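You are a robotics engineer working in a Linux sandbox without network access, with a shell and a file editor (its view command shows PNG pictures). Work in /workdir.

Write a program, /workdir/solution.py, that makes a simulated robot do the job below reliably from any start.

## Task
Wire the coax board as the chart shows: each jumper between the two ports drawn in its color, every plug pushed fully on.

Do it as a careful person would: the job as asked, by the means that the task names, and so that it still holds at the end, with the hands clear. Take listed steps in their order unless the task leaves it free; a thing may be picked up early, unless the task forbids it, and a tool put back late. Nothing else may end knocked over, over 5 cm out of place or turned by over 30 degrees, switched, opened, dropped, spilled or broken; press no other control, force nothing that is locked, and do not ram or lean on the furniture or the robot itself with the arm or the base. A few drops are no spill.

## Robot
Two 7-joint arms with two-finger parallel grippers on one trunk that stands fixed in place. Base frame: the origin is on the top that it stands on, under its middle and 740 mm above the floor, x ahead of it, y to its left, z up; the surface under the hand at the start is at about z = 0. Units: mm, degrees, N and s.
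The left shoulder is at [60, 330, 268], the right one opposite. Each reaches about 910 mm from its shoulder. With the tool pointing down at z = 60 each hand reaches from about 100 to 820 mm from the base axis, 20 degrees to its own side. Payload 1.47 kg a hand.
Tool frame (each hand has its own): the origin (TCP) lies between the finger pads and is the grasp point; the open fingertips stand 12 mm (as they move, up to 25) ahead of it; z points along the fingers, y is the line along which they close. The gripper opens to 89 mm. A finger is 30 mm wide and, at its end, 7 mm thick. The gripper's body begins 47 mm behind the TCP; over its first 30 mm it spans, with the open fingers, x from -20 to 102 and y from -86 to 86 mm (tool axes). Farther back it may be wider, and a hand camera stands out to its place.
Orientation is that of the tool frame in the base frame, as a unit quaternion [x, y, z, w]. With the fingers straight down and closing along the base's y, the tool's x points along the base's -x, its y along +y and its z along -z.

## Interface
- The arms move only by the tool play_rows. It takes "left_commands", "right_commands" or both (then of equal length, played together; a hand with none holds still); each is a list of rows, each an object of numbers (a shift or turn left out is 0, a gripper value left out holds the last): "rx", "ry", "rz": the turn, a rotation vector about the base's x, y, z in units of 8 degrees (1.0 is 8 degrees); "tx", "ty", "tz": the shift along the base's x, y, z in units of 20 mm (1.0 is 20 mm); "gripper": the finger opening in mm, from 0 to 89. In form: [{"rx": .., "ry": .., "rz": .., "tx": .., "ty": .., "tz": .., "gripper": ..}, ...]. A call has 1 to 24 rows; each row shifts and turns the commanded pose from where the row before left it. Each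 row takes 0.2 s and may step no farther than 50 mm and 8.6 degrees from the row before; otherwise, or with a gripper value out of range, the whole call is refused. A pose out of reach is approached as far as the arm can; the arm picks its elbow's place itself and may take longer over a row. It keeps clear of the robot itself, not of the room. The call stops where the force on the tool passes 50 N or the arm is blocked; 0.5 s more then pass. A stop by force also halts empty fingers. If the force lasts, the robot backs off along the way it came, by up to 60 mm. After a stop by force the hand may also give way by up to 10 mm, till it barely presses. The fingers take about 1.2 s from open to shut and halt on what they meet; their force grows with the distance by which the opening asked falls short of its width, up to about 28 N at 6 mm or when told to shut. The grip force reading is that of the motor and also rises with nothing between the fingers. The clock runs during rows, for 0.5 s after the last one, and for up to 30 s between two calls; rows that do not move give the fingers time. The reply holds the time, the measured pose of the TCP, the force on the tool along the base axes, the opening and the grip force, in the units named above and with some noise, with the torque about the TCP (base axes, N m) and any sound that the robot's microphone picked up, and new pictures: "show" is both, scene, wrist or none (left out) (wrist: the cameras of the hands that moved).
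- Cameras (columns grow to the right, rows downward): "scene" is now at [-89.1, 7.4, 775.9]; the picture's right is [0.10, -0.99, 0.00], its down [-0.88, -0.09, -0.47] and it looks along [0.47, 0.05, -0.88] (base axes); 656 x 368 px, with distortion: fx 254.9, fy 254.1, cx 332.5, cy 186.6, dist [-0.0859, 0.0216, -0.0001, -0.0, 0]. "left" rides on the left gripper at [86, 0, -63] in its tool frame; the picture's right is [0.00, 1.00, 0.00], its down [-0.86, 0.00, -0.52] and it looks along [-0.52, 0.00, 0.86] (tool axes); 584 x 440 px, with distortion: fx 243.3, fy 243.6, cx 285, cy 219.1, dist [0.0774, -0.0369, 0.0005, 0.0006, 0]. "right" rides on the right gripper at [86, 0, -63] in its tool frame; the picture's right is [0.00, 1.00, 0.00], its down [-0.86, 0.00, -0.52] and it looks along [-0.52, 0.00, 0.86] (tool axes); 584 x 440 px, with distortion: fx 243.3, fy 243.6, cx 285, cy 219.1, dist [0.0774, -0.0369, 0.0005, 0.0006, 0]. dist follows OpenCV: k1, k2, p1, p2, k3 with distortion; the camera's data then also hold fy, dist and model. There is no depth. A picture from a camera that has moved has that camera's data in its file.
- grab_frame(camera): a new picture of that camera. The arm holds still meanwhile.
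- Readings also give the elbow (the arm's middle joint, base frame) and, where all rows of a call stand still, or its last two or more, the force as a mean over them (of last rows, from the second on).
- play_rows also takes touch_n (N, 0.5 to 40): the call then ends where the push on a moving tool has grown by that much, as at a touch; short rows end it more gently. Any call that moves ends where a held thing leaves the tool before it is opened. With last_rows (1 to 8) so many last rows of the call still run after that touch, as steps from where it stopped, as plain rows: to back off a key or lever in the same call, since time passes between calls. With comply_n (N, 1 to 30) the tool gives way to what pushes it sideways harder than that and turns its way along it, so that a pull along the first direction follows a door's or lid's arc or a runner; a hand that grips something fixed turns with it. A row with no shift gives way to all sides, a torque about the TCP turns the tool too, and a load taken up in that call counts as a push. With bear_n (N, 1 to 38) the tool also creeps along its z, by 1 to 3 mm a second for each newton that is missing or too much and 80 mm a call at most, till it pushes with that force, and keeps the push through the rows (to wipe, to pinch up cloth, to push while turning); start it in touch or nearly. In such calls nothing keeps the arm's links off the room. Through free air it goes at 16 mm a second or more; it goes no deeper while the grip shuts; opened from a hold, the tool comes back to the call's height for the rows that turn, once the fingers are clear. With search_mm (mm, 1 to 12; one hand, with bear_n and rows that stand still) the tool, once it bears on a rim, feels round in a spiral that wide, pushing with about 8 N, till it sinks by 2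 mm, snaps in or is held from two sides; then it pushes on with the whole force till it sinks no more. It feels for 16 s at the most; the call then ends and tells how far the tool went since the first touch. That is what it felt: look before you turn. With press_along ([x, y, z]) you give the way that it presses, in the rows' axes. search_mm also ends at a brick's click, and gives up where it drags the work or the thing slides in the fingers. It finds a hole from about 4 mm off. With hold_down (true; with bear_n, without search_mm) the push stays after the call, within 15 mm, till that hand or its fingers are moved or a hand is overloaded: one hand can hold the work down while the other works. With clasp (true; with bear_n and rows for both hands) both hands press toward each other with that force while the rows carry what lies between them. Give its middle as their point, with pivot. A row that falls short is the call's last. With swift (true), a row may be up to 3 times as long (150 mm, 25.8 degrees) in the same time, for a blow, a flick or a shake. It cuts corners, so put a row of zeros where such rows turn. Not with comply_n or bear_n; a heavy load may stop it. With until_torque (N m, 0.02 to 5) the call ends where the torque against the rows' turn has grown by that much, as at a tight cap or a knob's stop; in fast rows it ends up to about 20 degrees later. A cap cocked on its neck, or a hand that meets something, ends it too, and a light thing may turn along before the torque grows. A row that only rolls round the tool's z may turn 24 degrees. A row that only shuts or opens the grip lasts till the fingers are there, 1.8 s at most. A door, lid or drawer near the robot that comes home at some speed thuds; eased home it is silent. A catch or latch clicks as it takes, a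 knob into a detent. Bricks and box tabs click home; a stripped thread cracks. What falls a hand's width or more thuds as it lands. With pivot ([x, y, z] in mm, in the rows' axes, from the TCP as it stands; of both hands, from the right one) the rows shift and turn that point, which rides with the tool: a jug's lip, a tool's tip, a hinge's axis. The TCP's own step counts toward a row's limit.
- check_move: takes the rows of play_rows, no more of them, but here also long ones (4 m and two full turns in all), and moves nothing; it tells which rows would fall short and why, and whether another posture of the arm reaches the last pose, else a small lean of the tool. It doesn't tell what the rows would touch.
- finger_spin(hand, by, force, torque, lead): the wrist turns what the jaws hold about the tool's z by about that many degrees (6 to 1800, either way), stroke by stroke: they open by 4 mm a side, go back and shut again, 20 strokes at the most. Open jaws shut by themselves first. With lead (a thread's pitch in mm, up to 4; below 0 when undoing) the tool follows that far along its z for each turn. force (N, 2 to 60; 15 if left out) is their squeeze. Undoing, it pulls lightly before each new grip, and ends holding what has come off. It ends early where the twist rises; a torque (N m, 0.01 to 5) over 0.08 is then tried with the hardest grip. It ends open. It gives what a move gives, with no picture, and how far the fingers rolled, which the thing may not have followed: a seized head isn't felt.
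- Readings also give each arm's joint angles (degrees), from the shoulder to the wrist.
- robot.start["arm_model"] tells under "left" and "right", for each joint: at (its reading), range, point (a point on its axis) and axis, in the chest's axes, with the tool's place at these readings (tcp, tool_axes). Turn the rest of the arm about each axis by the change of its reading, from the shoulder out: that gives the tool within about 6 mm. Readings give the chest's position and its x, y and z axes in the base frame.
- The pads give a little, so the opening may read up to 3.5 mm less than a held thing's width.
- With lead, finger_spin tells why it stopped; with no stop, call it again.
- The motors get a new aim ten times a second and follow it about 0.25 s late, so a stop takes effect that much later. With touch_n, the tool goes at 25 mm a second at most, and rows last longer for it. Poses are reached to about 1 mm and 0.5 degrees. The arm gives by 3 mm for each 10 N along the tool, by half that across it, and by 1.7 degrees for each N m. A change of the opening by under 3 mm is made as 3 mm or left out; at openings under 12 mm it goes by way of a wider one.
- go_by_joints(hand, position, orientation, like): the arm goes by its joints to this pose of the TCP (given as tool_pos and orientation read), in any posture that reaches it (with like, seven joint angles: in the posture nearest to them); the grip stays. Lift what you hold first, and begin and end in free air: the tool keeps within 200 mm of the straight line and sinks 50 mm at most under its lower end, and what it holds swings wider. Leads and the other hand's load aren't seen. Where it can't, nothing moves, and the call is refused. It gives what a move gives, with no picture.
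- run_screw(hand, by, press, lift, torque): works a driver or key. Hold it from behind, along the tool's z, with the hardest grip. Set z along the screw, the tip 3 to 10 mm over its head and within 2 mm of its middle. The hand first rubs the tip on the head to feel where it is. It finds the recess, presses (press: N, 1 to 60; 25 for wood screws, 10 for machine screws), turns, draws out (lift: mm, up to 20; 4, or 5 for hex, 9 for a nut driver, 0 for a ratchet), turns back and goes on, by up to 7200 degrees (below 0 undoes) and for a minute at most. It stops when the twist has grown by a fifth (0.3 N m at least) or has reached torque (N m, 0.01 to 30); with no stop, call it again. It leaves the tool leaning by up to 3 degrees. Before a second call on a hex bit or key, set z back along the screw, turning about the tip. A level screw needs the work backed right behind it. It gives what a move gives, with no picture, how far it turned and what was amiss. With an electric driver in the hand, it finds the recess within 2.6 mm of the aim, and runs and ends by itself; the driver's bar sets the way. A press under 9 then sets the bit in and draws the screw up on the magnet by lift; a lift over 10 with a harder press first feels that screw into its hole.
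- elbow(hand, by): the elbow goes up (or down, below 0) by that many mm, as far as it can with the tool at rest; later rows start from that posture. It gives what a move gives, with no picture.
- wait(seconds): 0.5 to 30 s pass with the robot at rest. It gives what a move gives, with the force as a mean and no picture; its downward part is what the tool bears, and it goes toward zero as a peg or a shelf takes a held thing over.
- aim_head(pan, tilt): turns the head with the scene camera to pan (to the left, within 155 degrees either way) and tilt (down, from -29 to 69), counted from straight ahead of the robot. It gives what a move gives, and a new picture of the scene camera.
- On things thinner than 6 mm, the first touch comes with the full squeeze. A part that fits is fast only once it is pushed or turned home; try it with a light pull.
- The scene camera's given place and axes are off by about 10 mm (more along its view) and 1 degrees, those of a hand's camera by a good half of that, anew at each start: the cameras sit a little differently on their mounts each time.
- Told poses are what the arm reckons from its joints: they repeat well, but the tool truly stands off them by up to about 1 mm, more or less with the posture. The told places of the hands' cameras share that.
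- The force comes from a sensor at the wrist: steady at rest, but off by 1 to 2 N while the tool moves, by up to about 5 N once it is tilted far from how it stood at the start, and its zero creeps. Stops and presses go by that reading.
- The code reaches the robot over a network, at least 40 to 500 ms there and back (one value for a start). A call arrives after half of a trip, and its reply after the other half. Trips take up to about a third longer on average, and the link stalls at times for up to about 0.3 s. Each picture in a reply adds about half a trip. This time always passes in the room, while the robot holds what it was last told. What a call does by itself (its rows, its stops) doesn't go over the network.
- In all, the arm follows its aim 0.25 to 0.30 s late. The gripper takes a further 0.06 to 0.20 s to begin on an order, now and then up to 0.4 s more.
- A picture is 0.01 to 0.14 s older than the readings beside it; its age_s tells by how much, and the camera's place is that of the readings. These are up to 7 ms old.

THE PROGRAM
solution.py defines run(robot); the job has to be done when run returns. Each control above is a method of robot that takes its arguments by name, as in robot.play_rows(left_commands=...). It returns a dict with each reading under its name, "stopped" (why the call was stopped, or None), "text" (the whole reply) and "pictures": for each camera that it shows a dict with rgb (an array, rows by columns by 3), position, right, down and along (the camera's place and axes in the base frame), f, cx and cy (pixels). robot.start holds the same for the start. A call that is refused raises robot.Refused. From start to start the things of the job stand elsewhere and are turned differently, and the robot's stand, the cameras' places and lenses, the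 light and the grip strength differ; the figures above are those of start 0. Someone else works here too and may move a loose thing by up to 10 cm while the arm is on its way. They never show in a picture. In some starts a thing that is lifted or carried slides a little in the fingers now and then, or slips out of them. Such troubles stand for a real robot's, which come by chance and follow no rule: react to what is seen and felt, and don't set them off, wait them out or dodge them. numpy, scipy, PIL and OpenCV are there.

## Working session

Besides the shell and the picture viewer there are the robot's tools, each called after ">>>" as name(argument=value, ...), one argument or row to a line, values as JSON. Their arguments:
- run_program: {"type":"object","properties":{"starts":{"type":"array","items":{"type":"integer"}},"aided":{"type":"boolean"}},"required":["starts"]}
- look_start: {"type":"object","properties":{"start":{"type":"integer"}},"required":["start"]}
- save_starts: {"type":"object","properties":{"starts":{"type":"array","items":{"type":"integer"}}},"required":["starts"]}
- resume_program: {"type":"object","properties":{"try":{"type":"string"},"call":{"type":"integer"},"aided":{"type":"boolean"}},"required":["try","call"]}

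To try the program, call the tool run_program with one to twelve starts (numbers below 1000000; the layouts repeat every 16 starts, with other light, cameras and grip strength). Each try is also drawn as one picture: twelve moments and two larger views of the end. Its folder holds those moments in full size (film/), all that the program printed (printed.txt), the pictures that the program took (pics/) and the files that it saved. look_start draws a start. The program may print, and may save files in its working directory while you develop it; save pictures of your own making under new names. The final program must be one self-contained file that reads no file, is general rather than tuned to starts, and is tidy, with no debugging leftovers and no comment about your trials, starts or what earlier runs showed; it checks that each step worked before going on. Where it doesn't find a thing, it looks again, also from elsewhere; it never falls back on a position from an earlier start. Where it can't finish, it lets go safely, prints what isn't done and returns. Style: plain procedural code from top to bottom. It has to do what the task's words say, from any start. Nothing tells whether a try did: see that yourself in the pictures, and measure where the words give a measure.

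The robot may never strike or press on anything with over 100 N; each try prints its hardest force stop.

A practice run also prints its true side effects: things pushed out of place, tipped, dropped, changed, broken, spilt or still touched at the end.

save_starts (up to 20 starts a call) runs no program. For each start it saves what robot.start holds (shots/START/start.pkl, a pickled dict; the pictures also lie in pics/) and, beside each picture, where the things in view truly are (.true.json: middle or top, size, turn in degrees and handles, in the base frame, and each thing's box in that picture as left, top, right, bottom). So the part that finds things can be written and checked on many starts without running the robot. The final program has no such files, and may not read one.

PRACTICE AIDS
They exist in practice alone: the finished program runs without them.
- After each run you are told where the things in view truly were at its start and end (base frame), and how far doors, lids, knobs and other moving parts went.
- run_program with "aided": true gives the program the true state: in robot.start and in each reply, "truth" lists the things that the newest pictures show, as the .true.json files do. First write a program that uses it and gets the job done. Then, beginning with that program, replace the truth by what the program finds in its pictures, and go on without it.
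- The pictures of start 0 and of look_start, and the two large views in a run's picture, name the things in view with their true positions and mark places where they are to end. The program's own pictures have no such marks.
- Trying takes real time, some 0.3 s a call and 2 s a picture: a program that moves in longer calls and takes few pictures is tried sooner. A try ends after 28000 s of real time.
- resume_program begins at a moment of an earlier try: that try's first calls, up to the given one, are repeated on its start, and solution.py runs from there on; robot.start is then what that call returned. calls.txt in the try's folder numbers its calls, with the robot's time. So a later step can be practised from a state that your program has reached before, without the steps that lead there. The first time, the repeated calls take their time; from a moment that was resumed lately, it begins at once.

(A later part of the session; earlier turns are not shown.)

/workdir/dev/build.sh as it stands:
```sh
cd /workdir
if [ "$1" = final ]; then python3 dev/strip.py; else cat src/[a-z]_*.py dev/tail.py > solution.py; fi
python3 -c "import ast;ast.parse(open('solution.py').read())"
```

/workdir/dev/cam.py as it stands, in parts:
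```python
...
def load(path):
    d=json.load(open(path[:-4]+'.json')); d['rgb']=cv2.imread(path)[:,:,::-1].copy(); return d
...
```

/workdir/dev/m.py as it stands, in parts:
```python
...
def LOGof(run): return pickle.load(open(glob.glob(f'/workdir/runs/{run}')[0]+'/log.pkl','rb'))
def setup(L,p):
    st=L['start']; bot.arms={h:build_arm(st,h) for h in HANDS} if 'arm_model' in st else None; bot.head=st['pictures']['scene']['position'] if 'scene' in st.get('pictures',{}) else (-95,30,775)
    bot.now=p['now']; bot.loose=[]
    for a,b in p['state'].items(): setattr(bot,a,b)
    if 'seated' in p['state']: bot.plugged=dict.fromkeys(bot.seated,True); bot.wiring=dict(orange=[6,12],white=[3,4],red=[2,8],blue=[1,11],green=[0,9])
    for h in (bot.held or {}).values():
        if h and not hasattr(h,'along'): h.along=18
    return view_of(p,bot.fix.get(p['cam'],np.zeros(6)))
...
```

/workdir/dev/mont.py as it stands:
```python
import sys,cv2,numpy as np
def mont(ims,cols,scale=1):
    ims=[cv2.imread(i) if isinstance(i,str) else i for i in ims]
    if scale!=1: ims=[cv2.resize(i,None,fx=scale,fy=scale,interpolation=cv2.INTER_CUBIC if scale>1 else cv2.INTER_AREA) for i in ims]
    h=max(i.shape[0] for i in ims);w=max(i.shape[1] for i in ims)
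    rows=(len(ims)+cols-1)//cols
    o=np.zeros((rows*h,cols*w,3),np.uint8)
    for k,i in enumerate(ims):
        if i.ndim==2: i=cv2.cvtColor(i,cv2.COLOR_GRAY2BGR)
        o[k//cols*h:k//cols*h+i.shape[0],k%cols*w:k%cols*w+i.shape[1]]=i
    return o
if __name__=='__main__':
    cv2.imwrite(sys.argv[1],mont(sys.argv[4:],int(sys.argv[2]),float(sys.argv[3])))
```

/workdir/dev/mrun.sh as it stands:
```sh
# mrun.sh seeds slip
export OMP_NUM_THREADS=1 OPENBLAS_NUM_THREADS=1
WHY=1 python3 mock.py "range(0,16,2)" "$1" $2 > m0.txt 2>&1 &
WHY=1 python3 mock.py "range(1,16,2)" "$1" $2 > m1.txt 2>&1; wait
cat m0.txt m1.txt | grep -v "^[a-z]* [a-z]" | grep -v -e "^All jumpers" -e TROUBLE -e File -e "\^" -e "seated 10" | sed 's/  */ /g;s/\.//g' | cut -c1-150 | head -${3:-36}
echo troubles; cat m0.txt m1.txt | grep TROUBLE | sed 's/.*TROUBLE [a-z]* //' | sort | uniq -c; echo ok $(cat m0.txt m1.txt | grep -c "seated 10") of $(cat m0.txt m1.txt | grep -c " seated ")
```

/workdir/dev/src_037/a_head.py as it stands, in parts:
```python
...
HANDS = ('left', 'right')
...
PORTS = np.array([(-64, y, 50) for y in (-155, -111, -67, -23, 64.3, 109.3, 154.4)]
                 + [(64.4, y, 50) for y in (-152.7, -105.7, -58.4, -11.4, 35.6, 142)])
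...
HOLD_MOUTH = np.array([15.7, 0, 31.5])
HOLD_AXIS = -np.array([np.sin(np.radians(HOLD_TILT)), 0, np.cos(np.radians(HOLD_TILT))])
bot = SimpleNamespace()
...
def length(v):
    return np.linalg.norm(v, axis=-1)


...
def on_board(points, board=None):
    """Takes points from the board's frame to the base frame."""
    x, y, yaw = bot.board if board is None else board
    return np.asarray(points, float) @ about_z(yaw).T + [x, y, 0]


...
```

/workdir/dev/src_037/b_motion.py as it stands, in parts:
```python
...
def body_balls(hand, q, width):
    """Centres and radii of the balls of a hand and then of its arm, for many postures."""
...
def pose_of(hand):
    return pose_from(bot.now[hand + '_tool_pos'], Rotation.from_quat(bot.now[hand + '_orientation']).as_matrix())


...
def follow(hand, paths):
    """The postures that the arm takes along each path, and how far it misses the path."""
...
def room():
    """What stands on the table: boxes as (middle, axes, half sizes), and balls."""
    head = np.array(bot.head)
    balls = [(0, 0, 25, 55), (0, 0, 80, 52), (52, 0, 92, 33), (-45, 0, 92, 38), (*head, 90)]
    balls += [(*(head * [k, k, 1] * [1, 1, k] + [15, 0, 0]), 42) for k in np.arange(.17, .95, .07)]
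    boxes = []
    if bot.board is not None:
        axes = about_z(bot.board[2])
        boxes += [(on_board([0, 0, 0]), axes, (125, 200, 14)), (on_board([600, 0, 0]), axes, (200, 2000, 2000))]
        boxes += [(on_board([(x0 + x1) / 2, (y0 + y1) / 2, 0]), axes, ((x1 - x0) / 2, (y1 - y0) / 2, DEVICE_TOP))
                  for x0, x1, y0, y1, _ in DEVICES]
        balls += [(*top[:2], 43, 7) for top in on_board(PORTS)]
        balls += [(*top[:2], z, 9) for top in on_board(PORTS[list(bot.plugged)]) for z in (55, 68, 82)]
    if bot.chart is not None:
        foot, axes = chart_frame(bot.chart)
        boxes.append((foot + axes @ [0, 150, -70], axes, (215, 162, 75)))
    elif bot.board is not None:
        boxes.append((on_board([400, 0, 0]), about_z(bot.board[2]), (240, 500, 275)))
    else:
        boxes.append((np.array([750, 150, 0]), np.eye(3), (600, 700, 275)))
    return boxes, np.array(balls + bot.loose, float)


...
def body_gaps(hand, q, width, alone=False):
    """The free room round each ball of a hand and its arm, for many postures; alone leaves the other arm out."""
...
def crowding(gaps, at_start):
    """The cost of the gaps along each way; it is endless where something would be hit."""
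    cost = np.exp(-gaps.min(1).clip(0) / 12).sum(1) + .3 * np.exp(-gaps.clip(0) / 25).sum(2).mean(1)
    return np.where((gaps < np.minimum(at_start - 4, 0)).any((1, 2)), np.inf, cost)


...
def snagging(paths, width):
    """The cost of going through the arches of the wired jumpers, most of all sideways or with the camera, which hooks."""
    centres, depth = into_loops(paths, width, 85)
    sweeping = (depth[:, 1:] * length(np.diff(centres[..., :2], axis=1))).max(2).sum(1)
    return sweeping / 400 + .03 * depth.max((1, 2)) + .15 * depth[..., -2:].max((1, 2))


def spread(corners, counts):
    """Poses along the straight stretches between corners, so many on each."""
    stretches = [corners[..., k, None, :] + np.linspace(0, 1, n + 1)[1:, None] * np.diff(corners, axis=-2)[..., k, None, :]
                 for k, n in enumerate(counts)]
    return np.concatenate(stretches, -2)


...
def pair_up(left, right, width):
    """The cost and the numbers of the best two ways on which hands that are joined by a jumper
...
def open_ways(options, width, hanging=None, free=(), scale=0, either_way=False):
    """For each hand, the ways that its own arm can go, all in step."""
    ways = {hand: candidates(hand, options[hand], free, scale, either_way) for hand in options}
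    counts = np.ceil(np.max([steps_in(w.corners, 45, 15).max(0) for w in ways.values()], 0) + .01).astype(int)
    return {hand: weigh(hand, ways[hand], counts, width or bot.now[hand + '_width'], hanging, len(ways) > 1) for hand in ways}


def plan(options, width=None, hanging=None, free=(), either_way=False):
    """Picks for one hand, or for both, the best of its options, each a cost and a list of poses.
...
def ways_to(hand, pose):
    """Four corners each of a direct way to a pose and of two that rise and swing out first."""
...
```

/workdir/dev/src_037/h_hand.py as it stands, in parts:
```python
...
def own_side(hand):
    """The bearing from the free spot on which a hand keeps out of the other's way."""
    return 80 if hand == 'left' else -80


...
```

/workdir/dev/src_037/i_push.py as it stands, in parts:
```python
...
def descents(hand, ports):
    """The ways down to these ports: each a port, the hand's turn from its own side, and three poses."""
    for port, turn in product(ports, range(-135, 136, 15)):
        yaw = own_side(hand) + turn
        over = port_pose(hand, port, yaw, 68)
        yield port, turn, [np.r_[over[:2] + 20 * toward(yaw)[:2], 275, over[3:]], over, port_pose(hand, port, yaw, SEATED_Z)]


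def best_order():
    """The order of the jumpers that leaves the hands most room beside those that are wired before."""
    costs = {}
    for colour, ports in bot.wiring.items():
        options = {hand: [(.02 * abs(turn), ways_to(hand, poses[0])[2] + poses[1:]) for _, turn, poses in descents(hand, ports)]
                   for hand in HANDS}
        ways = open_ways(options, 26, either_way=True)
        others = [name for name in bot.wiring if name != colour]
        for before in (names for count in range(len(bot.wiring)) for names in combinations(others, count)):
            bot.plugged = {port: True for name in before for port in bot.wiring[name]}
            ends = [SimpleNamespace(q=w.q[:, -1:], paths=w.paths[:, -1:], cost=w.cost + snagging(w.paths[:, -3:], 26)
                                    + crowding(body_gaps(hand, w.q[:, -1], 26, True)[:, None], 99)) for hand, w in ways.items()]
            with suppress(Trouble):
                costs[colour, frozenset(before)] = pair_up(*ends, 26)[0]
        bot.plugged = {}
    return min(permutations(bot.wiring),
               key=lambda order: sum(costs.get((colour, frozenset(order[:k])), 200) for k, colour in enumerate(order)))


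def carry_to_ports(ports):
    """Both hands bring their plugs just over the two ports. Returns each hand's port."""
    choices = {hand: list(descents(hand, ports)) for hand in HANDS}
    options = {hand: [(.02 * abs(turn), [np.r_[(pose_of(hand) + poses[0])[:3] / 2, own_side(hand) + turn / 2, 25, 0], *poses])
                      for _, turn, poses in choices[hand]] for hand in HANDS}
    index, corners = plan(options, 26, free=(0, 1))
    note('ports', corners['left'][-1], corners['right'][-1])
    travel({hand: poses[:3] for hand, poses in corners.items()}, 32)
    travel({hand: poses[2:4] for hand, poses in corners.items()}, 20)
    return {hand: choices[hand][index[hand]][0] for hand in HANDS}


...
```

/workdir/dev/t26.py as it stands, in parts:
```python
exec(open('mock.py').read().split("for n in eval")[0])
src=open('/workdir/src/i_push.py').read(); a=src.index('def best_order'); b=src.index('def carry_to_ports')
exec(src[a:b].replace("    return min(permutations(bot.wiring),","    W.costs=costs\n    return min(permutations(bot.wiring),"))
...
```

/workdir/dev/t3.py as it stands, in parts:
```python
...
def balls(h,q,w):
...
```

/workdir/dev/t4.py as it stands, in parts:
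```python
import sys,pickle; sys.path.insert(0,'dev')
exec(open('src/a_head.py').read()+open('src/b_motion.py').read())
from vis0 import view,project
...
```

```bash
cd /workdir/dev; cat > t37.py <<'E'
from m import *
note=lambda *a:None
import m; m.note=note
L=LOGof(sys.argv[1]); c=int(sys.argv[2]); p=[p for p in L['pics'] if p['call']<=c][-1]; setup(L,p)
bot.now=[r for n,name,k,r in L['replies'] if n<=c and name!='grab_frame'][-1]
print({h:v and (v.mouth,v.axis) for h,v in bot.held.items()},bot.plugged)
for h in HANDS:
    if bot.held[h] is None: bot.held[h]=SimpleNamespace(mouth=HOLD_MOUTH,axis=HOLD_AXIS,ready=True,port=None,along=18)
    print(h,pose_of(h),bot.now[h+'_joint angles'])
bot.attempt=0; bot.random=np.random.default_rng(0); ports=bot.wiring['red']
choices = {hand: list(descents(hand, ports)) for hand in HANDS}
options = {hand: [(.02 * abs(turn), [np.r_[(pose_of(hand) + poses[0])[:3] / 2, own_side(hand) + turn / 2, 25, 0], *poses]) for _, turn, poses in choices[hand]] for hand in HANDS}
ways=open_ways(options,26,None,(0,1),0)
for h in HANDS: print(h,[(choices[h][i][0],own_side(h)+choices[h][i][1],round(float(k),1)) for i,k in zip(ways[h].index,ways[h].cost)])
try: print(pair_up(ways['left'],ways['right'],26))
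except Trouble as t: print(t)
for h,port in (('left',2),('left',8),('right',2),('right',8)):
    out=[]
    for pt,turn,poses in choices[h]:
        if pt!=port: continue
        path=spread(np.array([[pose_of(h),*poses]]),[8,6,2]); q,miss=follow(h,path); g=body_gaps(h,q[0],26,True); lim=bot.arms[h].limits
        sp=np.degrees(np.minimum(q-lim[:,0],lim[:,1]-q))[0].min(0)
        out.append(f"{own_side(h)+turn}:g{g.min():.0f}b{g.min(0).argmin()} s{sp.min():.0f}j{sp.argmin()}")
    print(h,port,' | '.join(out))
E
python3 t37.py 026_start128 141
```

```text
{'left': None, 'right': (array([15.52,  0.  , 31.59]), array([-0.62,  0.  , -0.79]))} {4: True, 3: True}
left [244.4    8.   274.7   79.37  37.84  -0.47] [25.8, -39.9, 16.4, 151.4, 52.6, 57.8, 94.1]
right [ 244.7  -158.9   274.6   -79.97   37.77    0.  ] [27.2, -58.8, -13.6, 160.1, 26.9, 73.0, 92.6]
left [(8, 50, 4.6), (8, 35, 4.7), (8, 20, 4.7), (8, 5, 5.3), (8, 65, 10.1), (2, -55, 10.6), (2, -40, 11.1), (8, 80, 14.0)]
right [(8, -80, 5.2), (8, -95, 5.3), (8, 10, 5.8), (8, 25, 6.1), (8, -5, 6.4), (2, -80, 8.5), (2, -65, 8.7), (2, -50, 9.3)]
the hands are in each other's way
left 2 -55:g7b4 s36j3 | -40:g0b8 s36j3 | -25:g-7b8 s35j3 | -10:g-11b8 s34j3 | 5:g-9b8 s33j3 | 20:g-3b8 s32j3 | 35:g-18b16 s31j3 | 50:g-28b17 s30j3 | 65:g-1b9 s24j3 | 80:g-8b9 s17j3 | 95:g-11b9 s10j3 | 110:g-9b9 s2j3 | 125:g-34b41 s-3j3 | 140:g-47b41 s-6j3 | 155:g-75b40 s-5j3 | 170:g-80b40 s-8j6 | 185:g-61b41 s-25j6 | 200:g-37b40 s-42j6 | 215:g-7b40 s-56j6
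left 8 -55:g-12b16 s39j3 | -40:g-14b17 s38j3 | -25:g-11b17 s37j3 | -10:g-2b17 s36j3 | 5:g8b2 s35j3 | 20:g8b2 s34j3 | 35:g8b2 s33j3 | 50:g8b2 s33j3 | 65:g8b2 s32j3 | 80:g8b3 s31j3 | 95:g-6b16 s28j5 | 110:g-5b17 s18j5 | 125:g8b2 s7j5 | 140:g8b3 s-3j5 | 155:g4b40 s-45j5 | 170:g2b38 s-14j5 | 185:g-42b38 s-30j6 | 200:g-55b38 s-47j6 | 215:g-80b38 s-63j6
right 2 -215:g-62b37 s-87j6 | -200:g-70b39 s-74j6 | -185:g-74b39 s-59j6 | -170:g-82b39 s-42j6 | -155:g-55b38 s-26j6 | -140:g7b2 s-11j5 | -125:g7b2 s-19j5 | -110:g6b2 s-22j5 | -95:g6b2 s4j5 | -80:g6b2 s20j5 | -65:g7b2 s23j3 | -50:g5b8 s24j3 | -35:g-3b8 s25j3 | -20:g-9b8 s26j3 | -5:g-11b8 s27j3 | 10:g-7b8 s28j3 | 25:g1b8 s13j3 | 40:g-28b16 s8j3 | 55:g-15b17 s11j3
right 8 -215:g-91b38 s-73j6 | -200:g-75b38 s-59j6 | -185:g-59b38 s-43j6 | -170:g-16b38 s-27j6 | -155:g7b2 s-16j6 | -140:g7b2 s-25j6 | -125:g7b2 s-4j5 | -110:g6b2 s9j5 | -95:g6b2 s22j5 | -80:g7b2 s23j3 | -65:g-7b16 s24j3 | -50:g-13b16 s25j3 | -35:g-13b17 s26j3 | -20:g-8b17 s27j3 | -5:g4b17 s28j3 | 10:g7b3 s28j3 | 25:g7b3 s29j3 | 40:g6b3 s-25j3 | 55:g6b3 s26j3
```

```bash
cd /workdir/dev; cat > t38.py <<'E'
from m import *
note=lambda *a:None
def order_with(margin):
    costs = {}
    for colour, ports in bot.wiring.items():
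        options = {hand: [(.02 * abs(turn), ways_to(hand, poses[0])[2] + poses[1:]) for _, turn, poses in descents(hand, ports)] for hand in HANDS}
        ways = open_ways(options, 26, either_way=True)
        others = [name for name in bot.wiring if name != colour]
        for before in (names for count in range(len(bot.wiring)) for names in combinations(others, count)):
            bot.plugged = {port: True for name in before for port in bot.wiring[name]}
            ends = [SimpleNamespace(q=w.q[:, -1:], paths=w.paths[:, -1:], cost=w.cost + snagging(w.paths[:, -3:], 26)
                                    + crowding(body_gaps(hand, w.q[:, -1], 26, True)[:, None]-margin, 99)) for hand, w in ways.items()]
            with suppress(Trouble):
                costs[colour, frozenset(before)] = pair_up(*ends, 26)[0]
        bot.plugged = {}
    f=lambda order: sum(costs.get((colour, frozenset(order[:k])), 200) for k, colour in enumerate(order))
    o=min(permutations(bot.wiring),key=f); return ''.join(c[0] for c in o)+'%.0f'%f(o)
for d in sorted(glob.glob('/workdir/runs/02[569]*')):
    n=int(d.split('start')[1])
    if n%2!=int(sys.argv[1]) : continue
    L=pickle.load(open(d+'/log.pkl','rb'))
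    p=[p for p in L['pics'] if p['tag'].startswith('survey')][0]; setup(L,p)
    c=[int(s[1:].split()[0]) for s in L['notes'] if ' order ' in s][0]
    bot.now=[r for k,name,_,r in L['replies'] if k<=c and name!='grab_frame'][-1]
    bot.plugged={}; bot.attempt=0; bot.random=np.random.default_rng(0); bot.held=dict.fromkeys(HANDS)
    print(n%16,n,*[order_with(m) for m in (0,2,3.5)],flush=True)
E
export OMP_NUM_THREADS=1; (timeout 500 python3 t38.py 0 > o0.txt 2>&1 &  timeout 500 python3 t38.py 1 > o1.txt 2>&1; wait); cat o0.txt o1.txt | sort -n
```

```text
0 112 rgwob147 rgwbo156 rgwbo162
0 128 wrbgo113 wrbgo119 wrbgo125
0 144 wrgbo113 wrbgo120 wrbgo126
0 96 wrgbo112 wrbgo119 wrbgo124
1 113 worbg121 worbg128 worbg134
1 81 worbg121 worbg128 worbg134
2 114 worbg122 worbg129 worbg134
2 82 worbg110 worbg116 worbg122
3 115 worbg111 worbg118 worbg123
3 131 worbg118 worbg124 worbg130
3 83 worbg109 worbg116 worbg121
3 99 worbg110 worbg117 worbg122
4 100 worbg109 worbg115 worbg121
4 116 worbg109 worbg116 worbg121
4 84 worbg121 worbg128 worbg134
5 101 worbg108 worbg115 worbg120
5 117 worbg120 worbg127 worbg132
6 118 worbg110 worbg116 worbg121
6 86 worbg109 worbg115 worbg121
7 103 worbg112 worbg118 worbg124
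7 87 worbg112 worbg119 worbg124
8 88 wrgob127 worbg137 worbg142
9 105 worbg121 worbg128 worbg134
10 106 wogrb123 worbg137 worbg143
10 90 worgb120 worbg129 worbg136
11 107 worbg110 worbg117 worbg122
12 108 worbg124 worbg131 worbg136
12 316 worbg120 worbg127 worbg132
12 332 worbg121 worbg127 worbg133
12 348 worbg126 worbg132 worbg138
12 364 worbg125 worbg131 worbg137
13 109 worbg116 worbg124 worbg129
13 93 worbg132 worbg139 worbg145
14 110 worbg113 worbg119 worbg125
14 94 worbg111 worbg118 worbg123
15 111 worbg110 worbg117 worbg122
```

```bash
cd /workdir; python3 - <<'E'
def sub(f,a,b):
    s=open(f).read(); assert s.count(a)==1,(f,a,s.count(a)); open(f,'w').write(s.replace(a,b))
f='src/i_push.py'
sub(f,'''    index, corners = plan(options, 26, free=(0, 1))
''','''    try:
        index, corners = plan(options, 26, free=(0, 1))
    except Trouble:  # where the hands fit in no other way, opening fingers may brush the next jumper's cable
        index, corners = plan(options, 20, free=(0, 1))
''')
sub(f,'''crowding(body_gaps(hand, w.q[:, -1], 26, True)[:, None], 99)) for hand, w in ways.items()]''','''crowding(body_gaps(hand, w.q[:, -1], 26, True)[:, None] - 2, 99))
                    for hand, w in ways.items()]''')
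E
cd dev; cat >> t37.py <<'E'
print(plan(options,20,free=(0,1))[1])
E
python3 t37.py 026_start128 141 | tail -11 | cut -c1-150; export OMP_NUM_THREADS=1 OPENBLAS_NUM_THREADS=1; (timeout 500 python3 mock.py "[0]" "range(1,9)" 0 > m0.txt 2>&1 & timeout 500 python3 mock.py "[8,10]" "range(1,5)" 0 > m1.txt 2>&1; wait); cat m0.txt m1.txt | grep -v "^All" | cut -c1-110
```

```text
{'left': None, 'right': (array([15.52,  0.  , 31.59]), array([-0.62,  0.  , -0.79]))} {4: True, 3: True}
left [244.4    8.   274.7   79.37  37.84  -0.47] [25.8, -39.9, 16.4, 151.4, 52.6, 57.8, 94.1]
right [ 244.7  -158.9   274.6   -79.97   37.77    0.  ] [27.2, -58.8, -13.6, 160.1, 26.9, 73.0, 92.6]
left [(8, 50, 4.6), (8, 35, 4.7), (8, 20, 4.7), (8, 5, 5.3), (8, 65, 10.1), (2, -55, 10.6), (2, -40, 11.1), (8, 80, 14.0)]
right [(8, -80, 5.2), (8, -95, 5.3), (8, 10, 5.8), (8, 25, 6.1), (8, -5, 6.4), (2, -80, 8.5), (2, -65, 8.7), (2, -50, 9.3)]
the hands are in each other's way
left 2 -55:g7b4 s36j3 | -40:g0b8 s36j3 | -25:g-7b8 s35j3 | -10:g-11b8 s34j3 | 5:g-9b8 s33j3 | 20:g-3b8 s32j3 | 35:g-18b16 s31j3 | 50:g-28b17 s30j3 | 6
left 8 -55:g-12b16 s39j3 | -40:g-14b17 s38j3 | -25:g-11b17 s37j3 | -10:g-2b17 s36j3 | 5:g8b2 s35j3 | 20:g8b2 s34j3 | 35:g8b2 s33j3 | 50:g8b2 s33j3 | 6
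right 2 -215:g-62b37 s-87j6 | -200:g-70b39 s-74j6 | -185:g-74b39 s-59j6 | -170:g-82b39 s-42j6 | -155:g-55b38 s-26j6 | -140:g7b2 s-11j5 | -125:g7b2 s-1
right 8 -215:g-91b38 s-73j6 | -200:g-75b38 s-59j6 | -185:g-59b38 s-43j6 | -170:g-16b38 s-27j6 | -155:g7b2 s-16j6 | -140:g7b2 s-25j6 | -125:g7b2 s-4j5 
    419 pick left ine 400, in plan
Trouble: there is no clear way for the arm

    434 TROUBLE orange jumper there is no clear way for the arm ['go_on', 'wire', 'let_hang', 'plan']
orange jumper: there is no clear way for the arm
    437 TROUBLE orange jumper there is no clear way for the arm ['go_on', 'wire', 'let_hang', 'plan']
orange jumper: there is no clear way for the arm
    443 TROUBLE orange jumper there is no clear way for the arm ['go_on', 'wire', 'take_hanging', 'hang_views'
orange jumper: there is no clear way for the arm
    450 TROUBLE orange jumper there is no clear way for the arm ['go_on', 'wire', 'take_hanging', 'hang_views'
orange jumper: there is no clear way for the arm
    488 TROUBLE orange jumper there is no clear way for the arm ['go_on', 'wire', 'take_hanging', 'hang_views'
orange jumper: there is no clear way for the arm
0 1 seated 10 calls 585 sim 1347 cpu 51 [221. -92.  97.] [ 82.  87. 108. 163. 123. 118. 155.] [147.  77. 164. 
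0 2 seated 10 calls 523 sim 1200 cpu 36 [221. -92.  97.] [ 78.  87. 100. 164.  80. 123. 155.] [ 90.  74. 108. 
0 3 seated 10 calls 520 sim 1171 cpu 37 [221. -92.  97.] [ 78.  80.  83. 157.  93. 123. 155.] [ 92.  74. 111. 
0 4 seated 10 calls 517 sim 1171 cpu 36 [221. -92.  97.] [ 78.  80.  83. 164. 100. 123. 155.] [ 92.  73. 113. 
0 5 seated 10 calls 519 sim 1170 cpu 35 [221. -92.  97.] [ 82.  87. 113. 165.  81. 124. 155.] [ 87.  74. 111. 
0 6 seated 10 calls 519 sim 1168 cpu 27 [221. -92.  97.] [ 78.  80.  90. 165. 101. 123. 155.] [ 87.  74. 109. 
0 7 seated 10 calls 521 sim 1172 cpu 29 [221. -92.  97.] [ 78.  87.  80. 167. 115. 122. 155.] [ 85.  74. 111. 
   CABLE
0 8 seated 10 calls 529 sim 1209 cpu 39 [221. -92.  97.] [ 78.  80.  94. 167.  94. 127. 155.] [103.  77. 119. 
8 1 seated 10 calls 525 sim 1170 cpu 31 [ 308. -120.   70.] [ 86.  92. 107. 166.  66. 116. 145.] [ 82.  64.  3
    128 pick left ine 400, in plan
Trouble: there is no clear way for the arm

8 2 seated 10 calls 533 sim 1201 cpu 36 [ 308. -120.   70.] [ 90.  91. 108. 167.  89. 136. 156.] [ 73.  65.  4
8 3 seated 10 calls 529 sim 1191 cpu 32 [ 308. -120.   70.] [ 86.  86. 107. 168.  99. 114. 145.] [105.  75.  6
    128 pick left ine 400, in plan
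Trouble: there is no clear way for the arm

8 4 seated 10 calls 534 sim 1205 cpu 36 [ 308. -120.   70.] [ 90.  92. 108. 168. 120. 138. 156.] [ 73.  66.  4
10 1 seated 10 calls 536 sim 1240 cpu 32 [ 310. -122.   70.] [ 71.  52.  74. 168.  55. 108. 157.] [ 59.  70.  
   miss left [18.] [343. -51. 213.  65.  30.  -0.] [349. -95. 123.  33.  26.  -3.] [ -9.  31.  60. 117.  -1.  
10 2 seated 10 calls 536 sim 1234 cpu 31 [ 310. -122.   70.] [ 71.  49.  83. 158.  92. 109. 157.] [110.  77.  
10 3 seated 10 calls 536 sim 1230 cpu 24 [ 310. -122.   70.] [ 71.  49. 108. 167.  99. 108. 157.] [108.  79.  
10 4 seated 10 calls 535 sim 1232 cpu 25 [ 310. -122.   70.] [ 71.  51.  59. 160. 119. 108. 157.] [ 59.  70.  Traceback (most recent call last):
  File "/workdir/dev/t37.py", line 25, in <module>
    print(plan(options,20,free=(0,1))[1])
          ~~~~^^^^^^^^^^^^^^^^^^^^^^^
  File "<string>", line 400, in plan
m.Trouble: the hands are in each other's way
```

```bash
cd /workdir/dev; sed -i '$d' t37.py; cat > t39.py <<'E'
exec(open('t37.py').read().split("ways=open_ways")[0])
for width in (26,20,15):
    ways=open_ways(options,width,None,(0,1),0)
    print(width,[(choices['left'][i][0],own_side('left')+choices['left'][i][1],round(float(k),1)) for i,k in zip(ways['left'].index,ways['left'].cost)])
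    try: print(pair_up(ways['left'],ways['right'],width))
    except Trouble as t: print(t)
for k,(pt,turn,poses) in enumerate(choices['left']):
    if pt==2 and turn in(-30,-15,0):
        path=spread(np.array([[pose_of('left'),*options['left'][k][1]]]),[3,3,12,2]); q,miss=follow('left',path)
        for w in (26,20):
            g=body_gaps('left',q[0],w,True); print(turn,w,miss,g.min(1).round(),g.argmin(1)[-5:])
        c,r=body_balls('left',q[0,-1:],20); b=g[-1].argmin(); balls=room()[1]; d=length(balls[:,:3]-c[0,b])-balls[:,3]-r[b]; print(c[0,b],r[b],balls[d.argmin()],d.min())
E
python3 t39.py 026_start128 141 | tail -n +4 | cut -c1-200
```

```text
26 [(8, 50, 4.6), (8, 35, 4.7), (8, 20, 4.7), (8, 5, 5.3), (8, 65, 10.1), (2, -55, 10.6), (2, -40, 11.1), (8, 80, 14.0)]
the hands are in each other's way
20 [(8, 50, 5.1), (8, 35, 5.2), (8, 20, 5.2), (8, 5, 5.8), (8, 65, 10.6), (2, -55, 10.6), (2, -40, 11.1), (8, 80, 14.5)]
the hands are in each other's way
15 [(8, 50, 5.5), (8, 35, 5.6), (8, 20, 5.7), (8, 5, 6.2), (2, -55, 10.8), (8, 65, 11.0), (2, -40, 11.1), (8, 80, 14.9)]
the hands are in each other's way
-30 26 [0.04] [ 99.  99.  99.  99.  99.  99.  99.  99.  99.  99.  90.  77.  64.  52.  41.  26.  12.  -2. -16. -28.] [17 17 17 17 17]
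-30 20 [0.04] [ 99.  99.  99.  99.  99.  99.  99.  99.  99.  99.  89.  76.  64.  52.  41.  26.  12.  -2. -16. -28.] [17 17 17 17 17]
[398.33 255.24  81.68] 21.0 [400.69 255.05  82.     9.  ] -27.61136695201539
-15 26 [0.03] [99. 99. 99. 99. 99. 99. 99. 99. 99. 99. 88. 75. 62. 50. 39. 30. 22. 15.  7. -1.] [3 7 7 9 9]
-15 20 [0.03] [99. 99. 99. 99. 99. 99. 99. 99. 99. 99. 88. 75. 62. 50. 39. 30. 21. 15.  7. -2.] [3 7 7 9 9]
[337.04 171.47  91.82] 17.0 [338.73 193.55  82.     9.  ] -1.7758395306110337
0 26 [0.03] [99. 99. 99. 99. 99. 99. 99. 99. 99. 99. 88. 74. 61. 48. 36. 27. 18. 10.  2. -8.] [3 7 7 9 9]
0 20 [0.03] [99. 99. 99. 99. 99. 99. 99. 99. 99. 99. 88. 74. 61. 48. 37. 27. 19. 11.  2. -8.] [3 7 7 9 9]
[333.72 178.82  91.82] 17.0 [338.73 193.55  82.     9.  ] -7.594395817270261
```

```bash
cd /workdir; python3 - <<'E'
def sub(f,a,b):
    s=open(f).read(); assert s.count(a)==1,(f,a,s.count(a)); open(f,'w').write(s.replace(a,b))
f='src/i_push.py'
sub(f,'''    try:
        index, corners = plan(options, 26, free=(0, 1))
    except Trouble:  # where the hands fit in no other way, opening fingers may brush the next jumper's cable
        index, corners = plan(options, 20, free=(0, 1))
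''','''    index, corners = plan(options, 26, free=(0, 1))
''')
sub('src/b_motion.py',"balls += [(*top[:2], z, 9) for top in on_board(PORTS[list(bot.plugged)]) for z in (55, 68, 82)]","balls += [(*top[:2], z, r) for top in on_board(PORTS[list(bot.plugged)]) for z, r in ((55, 9), (68, 9), (81, 5))]")
E
cd dev; python3 t39.py 026_start128 141 | tail -n +4 | head -2 | cut -c1-200; python3 t39.py 025_start96 135 | tail -n +4 | head -2 | cut -c1-200; sed -i 's/for m in (0,2,3.5)/for m in (0,2,4)/' t38.py; export OMP_NUM_THREADS=1; (timeout 500 python3 t38.py 0 > o0.txt 2>&1 &  timeout 500 python3 t38.py 1 > o1.txt 2>&1; wait); cat o0.txt o1.txt | sort -n | grep -v "worbg.*worbg.*worbg"
```

```text
26 [(8, 50, 4.6), (8, 35, 4.7), (8, 20, 4.7), (8, 5, 5.3), (8, 65, 10.1), (2, -55, 10.3), (2, -40, 10.7), (8, 80, 14.0), (2, 65, 16.7), (2, 20, 17.1)]
(np.float64(21.943464430891826), {'left': np.int64(8), 'right': np.int64(0)})
26 [(8, 50, 4.6), (8, 35, 4.7), (8, 20, 4.7), (8, 5, 5.2), (8, -10, 6.6), (8, 65, 10.0), (2, -55, 10.3), (2, -40, 10.6), (8, 80, 13.9), (2, 65, 16.7), (2, 20, 17.1)]
(np.float64(21.728840432374234), {'left': np.int64(9), 'right': np.int64(0)})
0 112 rgwob145 rgwbo153 rgwbo162
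0 128 wrgbo111 wrgbo118 wrbgo127
0 144 wrgbo111 wrgbo118 wrgbo126
0 96 wrgbo111 wrgbo117 wrgbo125
1 113 wrgob119 worbg127 worbg135
1 81 wrgob119 wrgob125 worbg135
2 114 worgb119 wrgob126 worbg135
3 131 wogrb117 worbg124 worbg131
4 84 worgb119 worgb125 worbg135
5 117 worgb118 worbg125 worbg133
8 88 wrgob126 wrgob133 wrgob141
9 105 worgb117 worgb124 worbg135
10 106 wogrb122 wogrb129 wogrb137
10 90 worgb118 worgb125 worgb133
12 364 worgb124 worbg130 worbg138
13 109 worgb114 worbg122 worbg130
13 93 worgb124 worgb131 worgb139
```

```bash
cd /workdir; python3 - <<'E'
def sub(f,a,b):
    s=open(f).read(); assert s.count(a)==1,(f,a,s.count(a)); open(f,'w').write(s.replace(a,b))
sub('src/b_motion.py',"        balls += [(*top[:2], z, r) for top in on_board(PORTS[list(bot.plugged)]) for z, r in ((55, 9), (68, 9), (81, 5))]",
"        plug = (55, 9), (68, 9), (82, 4 if bot.attempt else 9)  # a repeated step may pass closer to the cable\n        balls += [(*top[:2], z, r) for top in on_board(PORTS[list(bot.plugged)]) for z, r in plug]")
E
diff -r src dev/src_037; cd dev; sed -i 's/^bot.attempt=0;/bot.attempt=1;/' t37.py;  python3 t39.py 026_start128 141 | tail -n +4 | head -2 | cut -c1-200; timeout 540 sh mrun.sh "[3]" 0.004 1 2>&1 | tail -12 | cut -c1-200
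```

```text
diff -r src/b_motion.py dev/src_037/b_motion.py
119,120c119
<         plug = (55, 9), (68, 9), (82, 4 if bot.attempt else 9)  # a repeated step may pass closer to the cable
<         balls += [(*top[:2], z, r) for top in on_board(PORTS[list(bot.plugged)]) for z, r in plug]
---
>         balls += [(*top[:2], z, 9) for top in on_board(PORTS[list(bot.plugged)]) for z in (55, 68, 82)]
diff -r src/i_push.py dev/src_037/i_push.py
30,31c30
<                                     + crowding(body_gaps(hand, w.q[:, -1], 26, True)[:, None] - 2, 99))
<                     for hand, w in ways.items()]
---
>                                     + crowding(body_gaps(hand, w.q[:, -1], 26, True)[:, None], 99)) for hand, w in ways.items()]
26 [(8, 20, 6.2), (8, 5, 6.4), (8, 50, 6.7), (8, 35, 7.0), (8, 65, 11.5), (2, -40, 12.2), (2, -55, 14.0), (8, 80, 16.5), (2, 20, 17.2), (2, 65, 19.8)]
(np.float64(24.644574029130958), {'left': np.int64(8), 'right': np.int64(0)})
```

```bash
cd /workdir/dev; pgrep -af mock.py | head; cat m0.txt m1.txt | grep " seated " | cut -c1-60; cat m0.txt m1.txt | grep TROUBLE | sed 's/.*TROUBLE [a-z]* //' | sort | uniq -c; uptime
```

```text
1 3 seated 10 calls 661 sim 1506 cpu 46 [ 308. -118.   70.] 
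3 3 seated 10 calls 650 sim 1456 cpu 40 [ 305. -112.   70.] 
5 3 seated 10 calls 563 sim 1280 cpu 39 [ 318. -130.   70.] 
7 3 seated 10 calls 559 sim 1317 cpu 35 [ 308. -110.   70.] 
9 3 seated 10 calls 641 sim 1429 cpu 42 [ 298. -102.   70.] 
      9 jumper the arm was stopped: slipped ['go_on', 'wire', 'carry_to_spot', 'travel']
      4 jumper the jumper was not found or could not be taken ['go_on', 'wire', 'pick_up']
 21:28:22 up 1 day,  6:58,  0 users,  load average: 1.77, 1.93, 1.37
```

```bash
cd /workdir; sed -n 1,183p src/c_see.py
```

```text
# ---------------------------------------------------------------- pictures

def view_of(picture, fix=np.zeros(6)):
    """A picture with its camera's place and axes, corrected by a shift and a turn on the mount."""
    u, _, v = np.linalg.svd(np.column_stack([picture['right'], picture['down'], picture['along']]))
    return SimpleNamespace(picture=picture, rgb=picture['rgb'], f=picture['f'], place=picture['position'] + u @ v @ fix[:3],
                           axes=u @ v @ Rotation.from_rotvec(fix[3:]).as_matrix())


def look(hand):
    view = view_of(bot.robot.grab_frame(camera=hand)['pictures'][hand], bot.fix[hand])
    view.white = bot.white[hand]
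    return view


def project(view, points):
    seen, lens = (np.asarray(points, float) - view.place) @ view.axes, view.picture
    x, y = (seen[..., k] / np.maximum(seen[..., 2], 1e-3) for k in (0, 1))
    k1, k2, p1, p2, k3 = lens['dist']
    s = np.minimum(x * x + y * y, 3)
    gain = 1 + s * (k1 + s * (k2 + s * k3))
    return np.stack([lens['f'] * (x * gain + 2 * p1 * x * y + p2 * (s + 2 * x * x)) + lens['cx'],
                     lens['fy'] * (y * gain + p1 * (s + 2 * y * y) + 2 * p2 * x * y) + lens['cy']], -1)


def rays(view, pixels):
    lens = view.picture
    matrix = np.array([[lens['f'], 0, lens['cx']], [0, lens['fy'], lens['cy']], [0, 0, 1.]])
    flat = cv2.undistortPoints(np.reshape(pixels, (-1, 1, 2)).astype(float), matrix, np.array(lens['dist'], float))
    return unit(np.c_[flat[:, 0], np.ones(len(flat))] @ view.axes.T)


def sample(view, image, points, how=cv2.INTER_LINEAR):
    """The image's values at a grid of points in the room; not a number outside the picture."""
    pixels = project(view, points).clip(-9, 9999).astype(np.float32)
    return cv2.remap(image, pixels[..., 0], pixels[..., 1], how, borderValue=(np.nan,) * 4)


def grid(origin, down, across, rows, columns):
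    return origin + np.arange(rows)[:, None, None] * np.asarray(down) + np.arange(columns)[:, None] * np.asarray(across)


def blurred(image, sigma):
    return cv2.GaussianBlur(np.asarray(image, np.float32), (0, 0), sigma)


def peak(scores):
    return np.unravel_index(scores.argmax(), scores.shape)


def view_pose(target, distance, yaw, tilt, above=8):
    """The pose from which the hand camera shows a target so many degrees above the picture's middle."""
    angle = np.radians(31 - above)
    return pose_with(CAMERA + distance * np.array([-np.sin(angle), 0, np.cos(angle)]), target, (yaw, tilt, 0))


def look_at(hand, target, distances, yaws, tilts):
    """Takes a picture of a place from the handiest of these distances and angles; the first ones are liked best."""
    reach(hand, [(.01 * abs(distance - distances[0]) + .03 * abs(tilt - tilts[0]), [view_pose(target, distance, yaw, tilt)])
                 for distance in distances for yaw in yaws for tilt in tilts], 89)
    return look(hand)


# ---------------------------------------------------------------- the board and the chart

def match_board(view):
    """How well and where the pattern of the four devices shows in a picture."""
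    x, y = np.meshgrid(np.arange(-116, 117, 4), np.arange(-196, 197, 4), indexing='ij')
    neutral, bright = np.zeros((2, *x.shape), np.float32)
    for x0, x1, y0, y1, brightness in DEVICES:
        inside = (x > x0) & (x < x1) & (y > y0) & (y < y1)
        neutral[inside], bright[inside] = 1, brightness - .55
    logs = np.log(blurred(view.rgb, 1) + 8)
    features, best = np.dstack([logs[..., 2] - logs[..., 0], logs.mean(2)]), (-9, None)
    for yaw in np.arange(-75, 76, 2.5):
        axes = about_z(yaw)
        corner = [350, 150, DEVICE_TOP] - axes @ [500, 600, 0]
        top = sample(view, features, grid(corner, 4 * axes[:, 0], 4 * axes[:, 1], 250, 300))
        shown = np.isfinite(top[..., :1])
        top = np.where(shown, top, np.median(features[::8, ::8], (0, 1)))
        score = (cv2.matchTemplate(top[..., 0], neutral, cv2.TM_CCOEFF_NORMED)
                 + cv2.matchTemplate(top[..., 1], bright, cv2.TM_CCOEFF_NORMED) / 2)
        score[cv2.matchTemplate(shown.astype(np.float32), np.ones_like(bright), cv2.TM_CCORR) < .7 * bright.size] = -1
        i, j = peak(score)
        if score[i, j] > best[0]:
            best = score[i, j], np.r_[(corner + axes @ [4 * i + 116, 4 * j + 196, 0])[:2], yaw]
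    return best


def port_pixel(view, top, search):
    """The pixel of the dark dot on a bare port that is within so many mm of where it is expected."""
    step, sight = .25, top - view.place
    if sight[2] > -.45 * length(sight) or length(sight) > 300:
        return None
    n = int((search + 8) / step)
    area = grid(top - [n * step, n * step, 0], (step, 0, 0), (0, step, 0), 2 * n + 1, 2 * n + 1)
    patch = sample(view, view.rgb.astype(np.float32), area, cv2.INTER_CUBIC).clip(0)
    if not np.isfinite(patch).all():
        return None
    near = grid(np.array([-8, -8]), (step, 0), (0, step), 65, 65)
    foot = 9 * sight[:2] / sight[2]
    along = (near @ foot / (foot @ foot + 1e-9)).clip(0, 1)
    blur = .7 * length(sight) / view.f / step
    brass = blurred((length(near - along[..., None] * foot) < 4.75) & (length(near) > 3.4), blur)
    score = cv2.matchTemplate(np.log((patch[..., 0] + 8) / (patch[..., 2] + 8)), brass, cv2.TM_CCOEFF_NORMED)
    i, j = peak(score)
    light, middle = patch[..., 0] + patch[..., 1], np.s_[i + 26:i + 39, j + 26:j + 39]
    dot = (blurred(light, 1.3 * blur + 2) - blurred(light, 2))[middle] / light[middle].mean()
    a, b = peak(dot)
    if score[i, j] < .55 or dot[a, b] < .006 or {a, b} & {0, 12}:
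        return None
    fine = [(low - high) / (2 * (low - 2 * mid + high)) for low, mid, high in (dot[a - 1:a + 2, b], dot[a, b - 1:b + 2])]
    return project(view, area[i + 26 + a, j + 26 + b] + step * np.r_[fine, 0])


def fit_camera(pictures, guess):
    """The board's place and the camera's offset on its mount, from the ports in some pictures."""
    def errors(values):
        views = [view_of(picture, values[3:]) for picture in pictures]
        tops = on_board(PORTS, values[:3])
        return np.array([project(views[k], tops[port]) - pixel for k, port, pixel in dots]).reshape(-1, 2)

    for search in (16, 5, 3):
        dots = [(k, port, port_pixel(view_of(picture, guess[3:]), top, search))
                for k, picture in enumerate(pictures) for port, top in enumerate(on_board(PORTS, guess[:3]))]
        dots = [dot for dot in dots if dot[2] is not None]
        guess = least_squares(lambda values: np.r_[errors(values).ravel(), values[3:6] / 30, values[6:] / .04], guess,
                              loss='soft_l1', f_scale=.5, x_scale='jac', max_nfev=40).x
    agreeing = [dot[0] for dot, error in zip(dots, length(errors(guess))) if error < .8]
    return guess, np.bincount(np.array(agreeing, int), minlength=len(pictures))


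def white_of(views):
    """The tint that the white top of the room outlets has in a camera."""
    top = on_board(grid(np.array([32, -170, DEVICE_TOP]), (4, 0, 0), (0, 4, 0), 15, 55))
    seen = np.concatenate([sample(view, view.rgb.astype(np.float32), top).reshape(-1, 3) for view in views])
    return np.median(tint_of(seen[seen.sum(1) > np.nanmedian(seen.sum(1))]), 0)


def chart_frame(chart):
    """The middle of the sheet's lower edge, and its axes: to the right, up, and out of its face."""
    lean = np.radians(CHART_LEAN)
    sheet = np.array([[0, np.sin(lean), -np.cos(lean)], [-1, 0, 0], [0, np.cos(lean), np.sin(lean)]])
    return np.array([*chart[:2], 0]), about_z(chart[2]) @ sheet


def sheet_picture(view, chart, image, step, half_width=210):
    """The chart seen from straight ahead; its rows run upward from its lower edge."""
    foot, axes = chart_frame(chart)
    return sample(view, image, grid(foot - half_width * axes[:, 0], step * axes[:, 1], step * axes[:, 0],
                                    int(304 / step) + 1, int(2 * half_width / step) + 1))


def match_chart(view):
    """How well and where the chart's fields show in a picture."""
    grey = np.log(blurred(view.rgb.mean(2), 1) + 8)
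    up, across = np.meshgrid(np.arange(0, 305, 4), np.arange(-200, 201, 4), indexing='ij')
    pattern = np.ones(up.shape, np.float32)
    for left, right, low, high in CHART_FIELDS:
        pattern -= np.clip(np.minimum.reduce([across - left, right - across, up - low, high - up]) / 4 + .5, 0, 1)
    pattern = pattern - blurred(pattern, 8)

    def tried(middle, yaw, half_width):
        sheet = sheet_picture(view, (*middle[:2], yaw), grey, 4, half_width)
        shown = np.nan_to_num(sheet) > np.percentile(np.nan_to_num(sheet), 85) - 1.3
        sheet = np.where(shown, sheet, 0)
        detail = blurred(sheet, 1) / (blurred(shown, 1) + 1e-3) - blurred(sheet, 8) / (blurred(shown, 8) + 1e-3)
        score = cv2.matchTemplate(np.where(shown, detail.clip(-.15, .15), 0), pattern, cv2.TM_CCOEFF_NORMED)[0]
        return score.max(), *(middle[:2] - about_z(yaw)[:2, 1] * (4 * score.argmax() + 200 - half_width)), yaw

    best = max(tried(on_board([ahead, 0, 0]), bot.board[2] + turn, 520)
               for ahead in range(120, 360, 10) for turn in range(-28, 29, 4))
    for _ in range(2):
        best = max(tried(best[1:3] + about_z(best[3])[:2, :2] @ [ahead, aside], best[3] + turn, 212)
                   for ahead in range(-6, 7, 2) for aside in (0, 2) for turn in (-2, -1, 0, 1, 2))
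    return best[0], np.array(best[1:])


def tint_of(rgb):
    logs = np.log(np.asarray(rgb, np.float32) + 4)
    return np.stack([logs[..., 0] - logs[..., 1], logs[..., 2] - logs[..., 1]], -1)
```

```bash
cd /workdir/dev; cat m0.txt | cut -c1-150 | head; export OMP_NUM_THREADS=1 OPENBLAS_NUM_THREADS=1; time (timeout 400 python3 -u mock.py "[0]" "[3]" 0.004 2>&1 | cut -c1-130 | tail -40)
```

```text
    36 TROUBLE white jumper the arm was stopped: slipped ['go_on', 'wire', 'carry_to_spot', 'travel']
white jumper: the arm was stopped: slipped
WHY there is no clear way for the arm ['pick_at', 'reach']
   left [400.  75. 125. 180. -10.   0.] [  14.    6.   21.  127.    4.   56. -148.]
   right [ 370. -217.  420.   20.    0.    0.] [ 20. -26.  -0. 110.  -0.  96.  -0.]
   left n 252 ok 48 miss 65 limit hits [  0   0   0  28  25 100 153] 0 0 57 [400.  75. 125. 180. -10.   0.] [  14.    6.   21.  127.    4.   56. -148.
   left gaps n 17 best -11.0 step 84 / 87 ball 0
    46 pick left ine 401, in plan
Trouble: there is no clear way for the arm


    573 pick right ine 401, in plan
Trouble: there is no clear way for the arm

    578 pick left ine 401, in plan
Trouble: there is no clear way for the arm

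    584 pick right ine 401, in plan
Trouble: there is no clear way for the arm

    591 pick left ine 401, in plan
Trouble: there is no clear way for the arm

    597 pick right ine 401, in plan
Trouble: there is no clear way for the arm

    602 pick left ine 401, in plan
Trouble: there is no clear way for the arm

    609 pick right ine 401, in plan
Trouble: there is no clear way for the arm

    621 pick left ine 401, in plan
Trouble: there is no clear way for the arm

    627 pick right ine 401, in plan
Trouble: there is no clear way for the arm

    632 pick left ine 401, in plan
Trouble: there is no clear way for the arm

    639 pick right ine 401, in plan
Trouble: there is no clear way for the arm

    645 pick left ine 401, in plan
Trouble: there is no clear way for the arm

    651 pick right ine 401, in plan
Trouble: there is no clear way for the arm

real	6m40.015s
user	6m2.250s
sys	0m35.536s
```

```bash
cd /workdir/dev; timeout 560 sh mrun.sh "[5]" 0 1 2>&1 | tail -5 | cut -c1-200; cd ..; sh dev/build.sh final; python3 dev/unused.py; rm -rf dev/src_038; cp -r src dev/src_038; cp solution.py dev/final_038.py; diff dev/final_037.py solution.py
```

```text
 miss left [9] [343 -51 213 65 30 -0] [371 -75 111 32 37 -5] [-15 39 61 115 4 50 72] ['wire', 'take_hanging', 'near_hanging']
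troubles
      1 jumper the jumper was not found or could not be taken ['go_on', 'wire', 'pick_up']
      1 jumper there is no clear way for the arm ['go_on', 'wire', 'carry_to_spot', 'plan', 'plan']
ok 16 of 16
longest 133
219c219,220
<         balls += [(*top[:2], z, 9) for top in on_board(PORTS[list(bot.plugged)]) for z in (55, 68, 82)]
---
>         plug = (55, 9), (68, 9), (82, 4 if bot.attempt else 9)  # a repeated step may pass closer to the cable
>         balls += [(*top[:2], z, r) for top in on_board(PORTS[list(bot.plugged)]) for z, r in plug]
1377c1378,1379
<                                     + crowding(body_gaps(hand, w.q[:, -1], 26, True)[:, None], 99)) for hand, w in ways.items()]
---
>                                     + crowding(body_gaps(hand, w.q[:, -1], 26, True)[:, None] - 2, 99))
>                     for hand, w in ways.items()]
```

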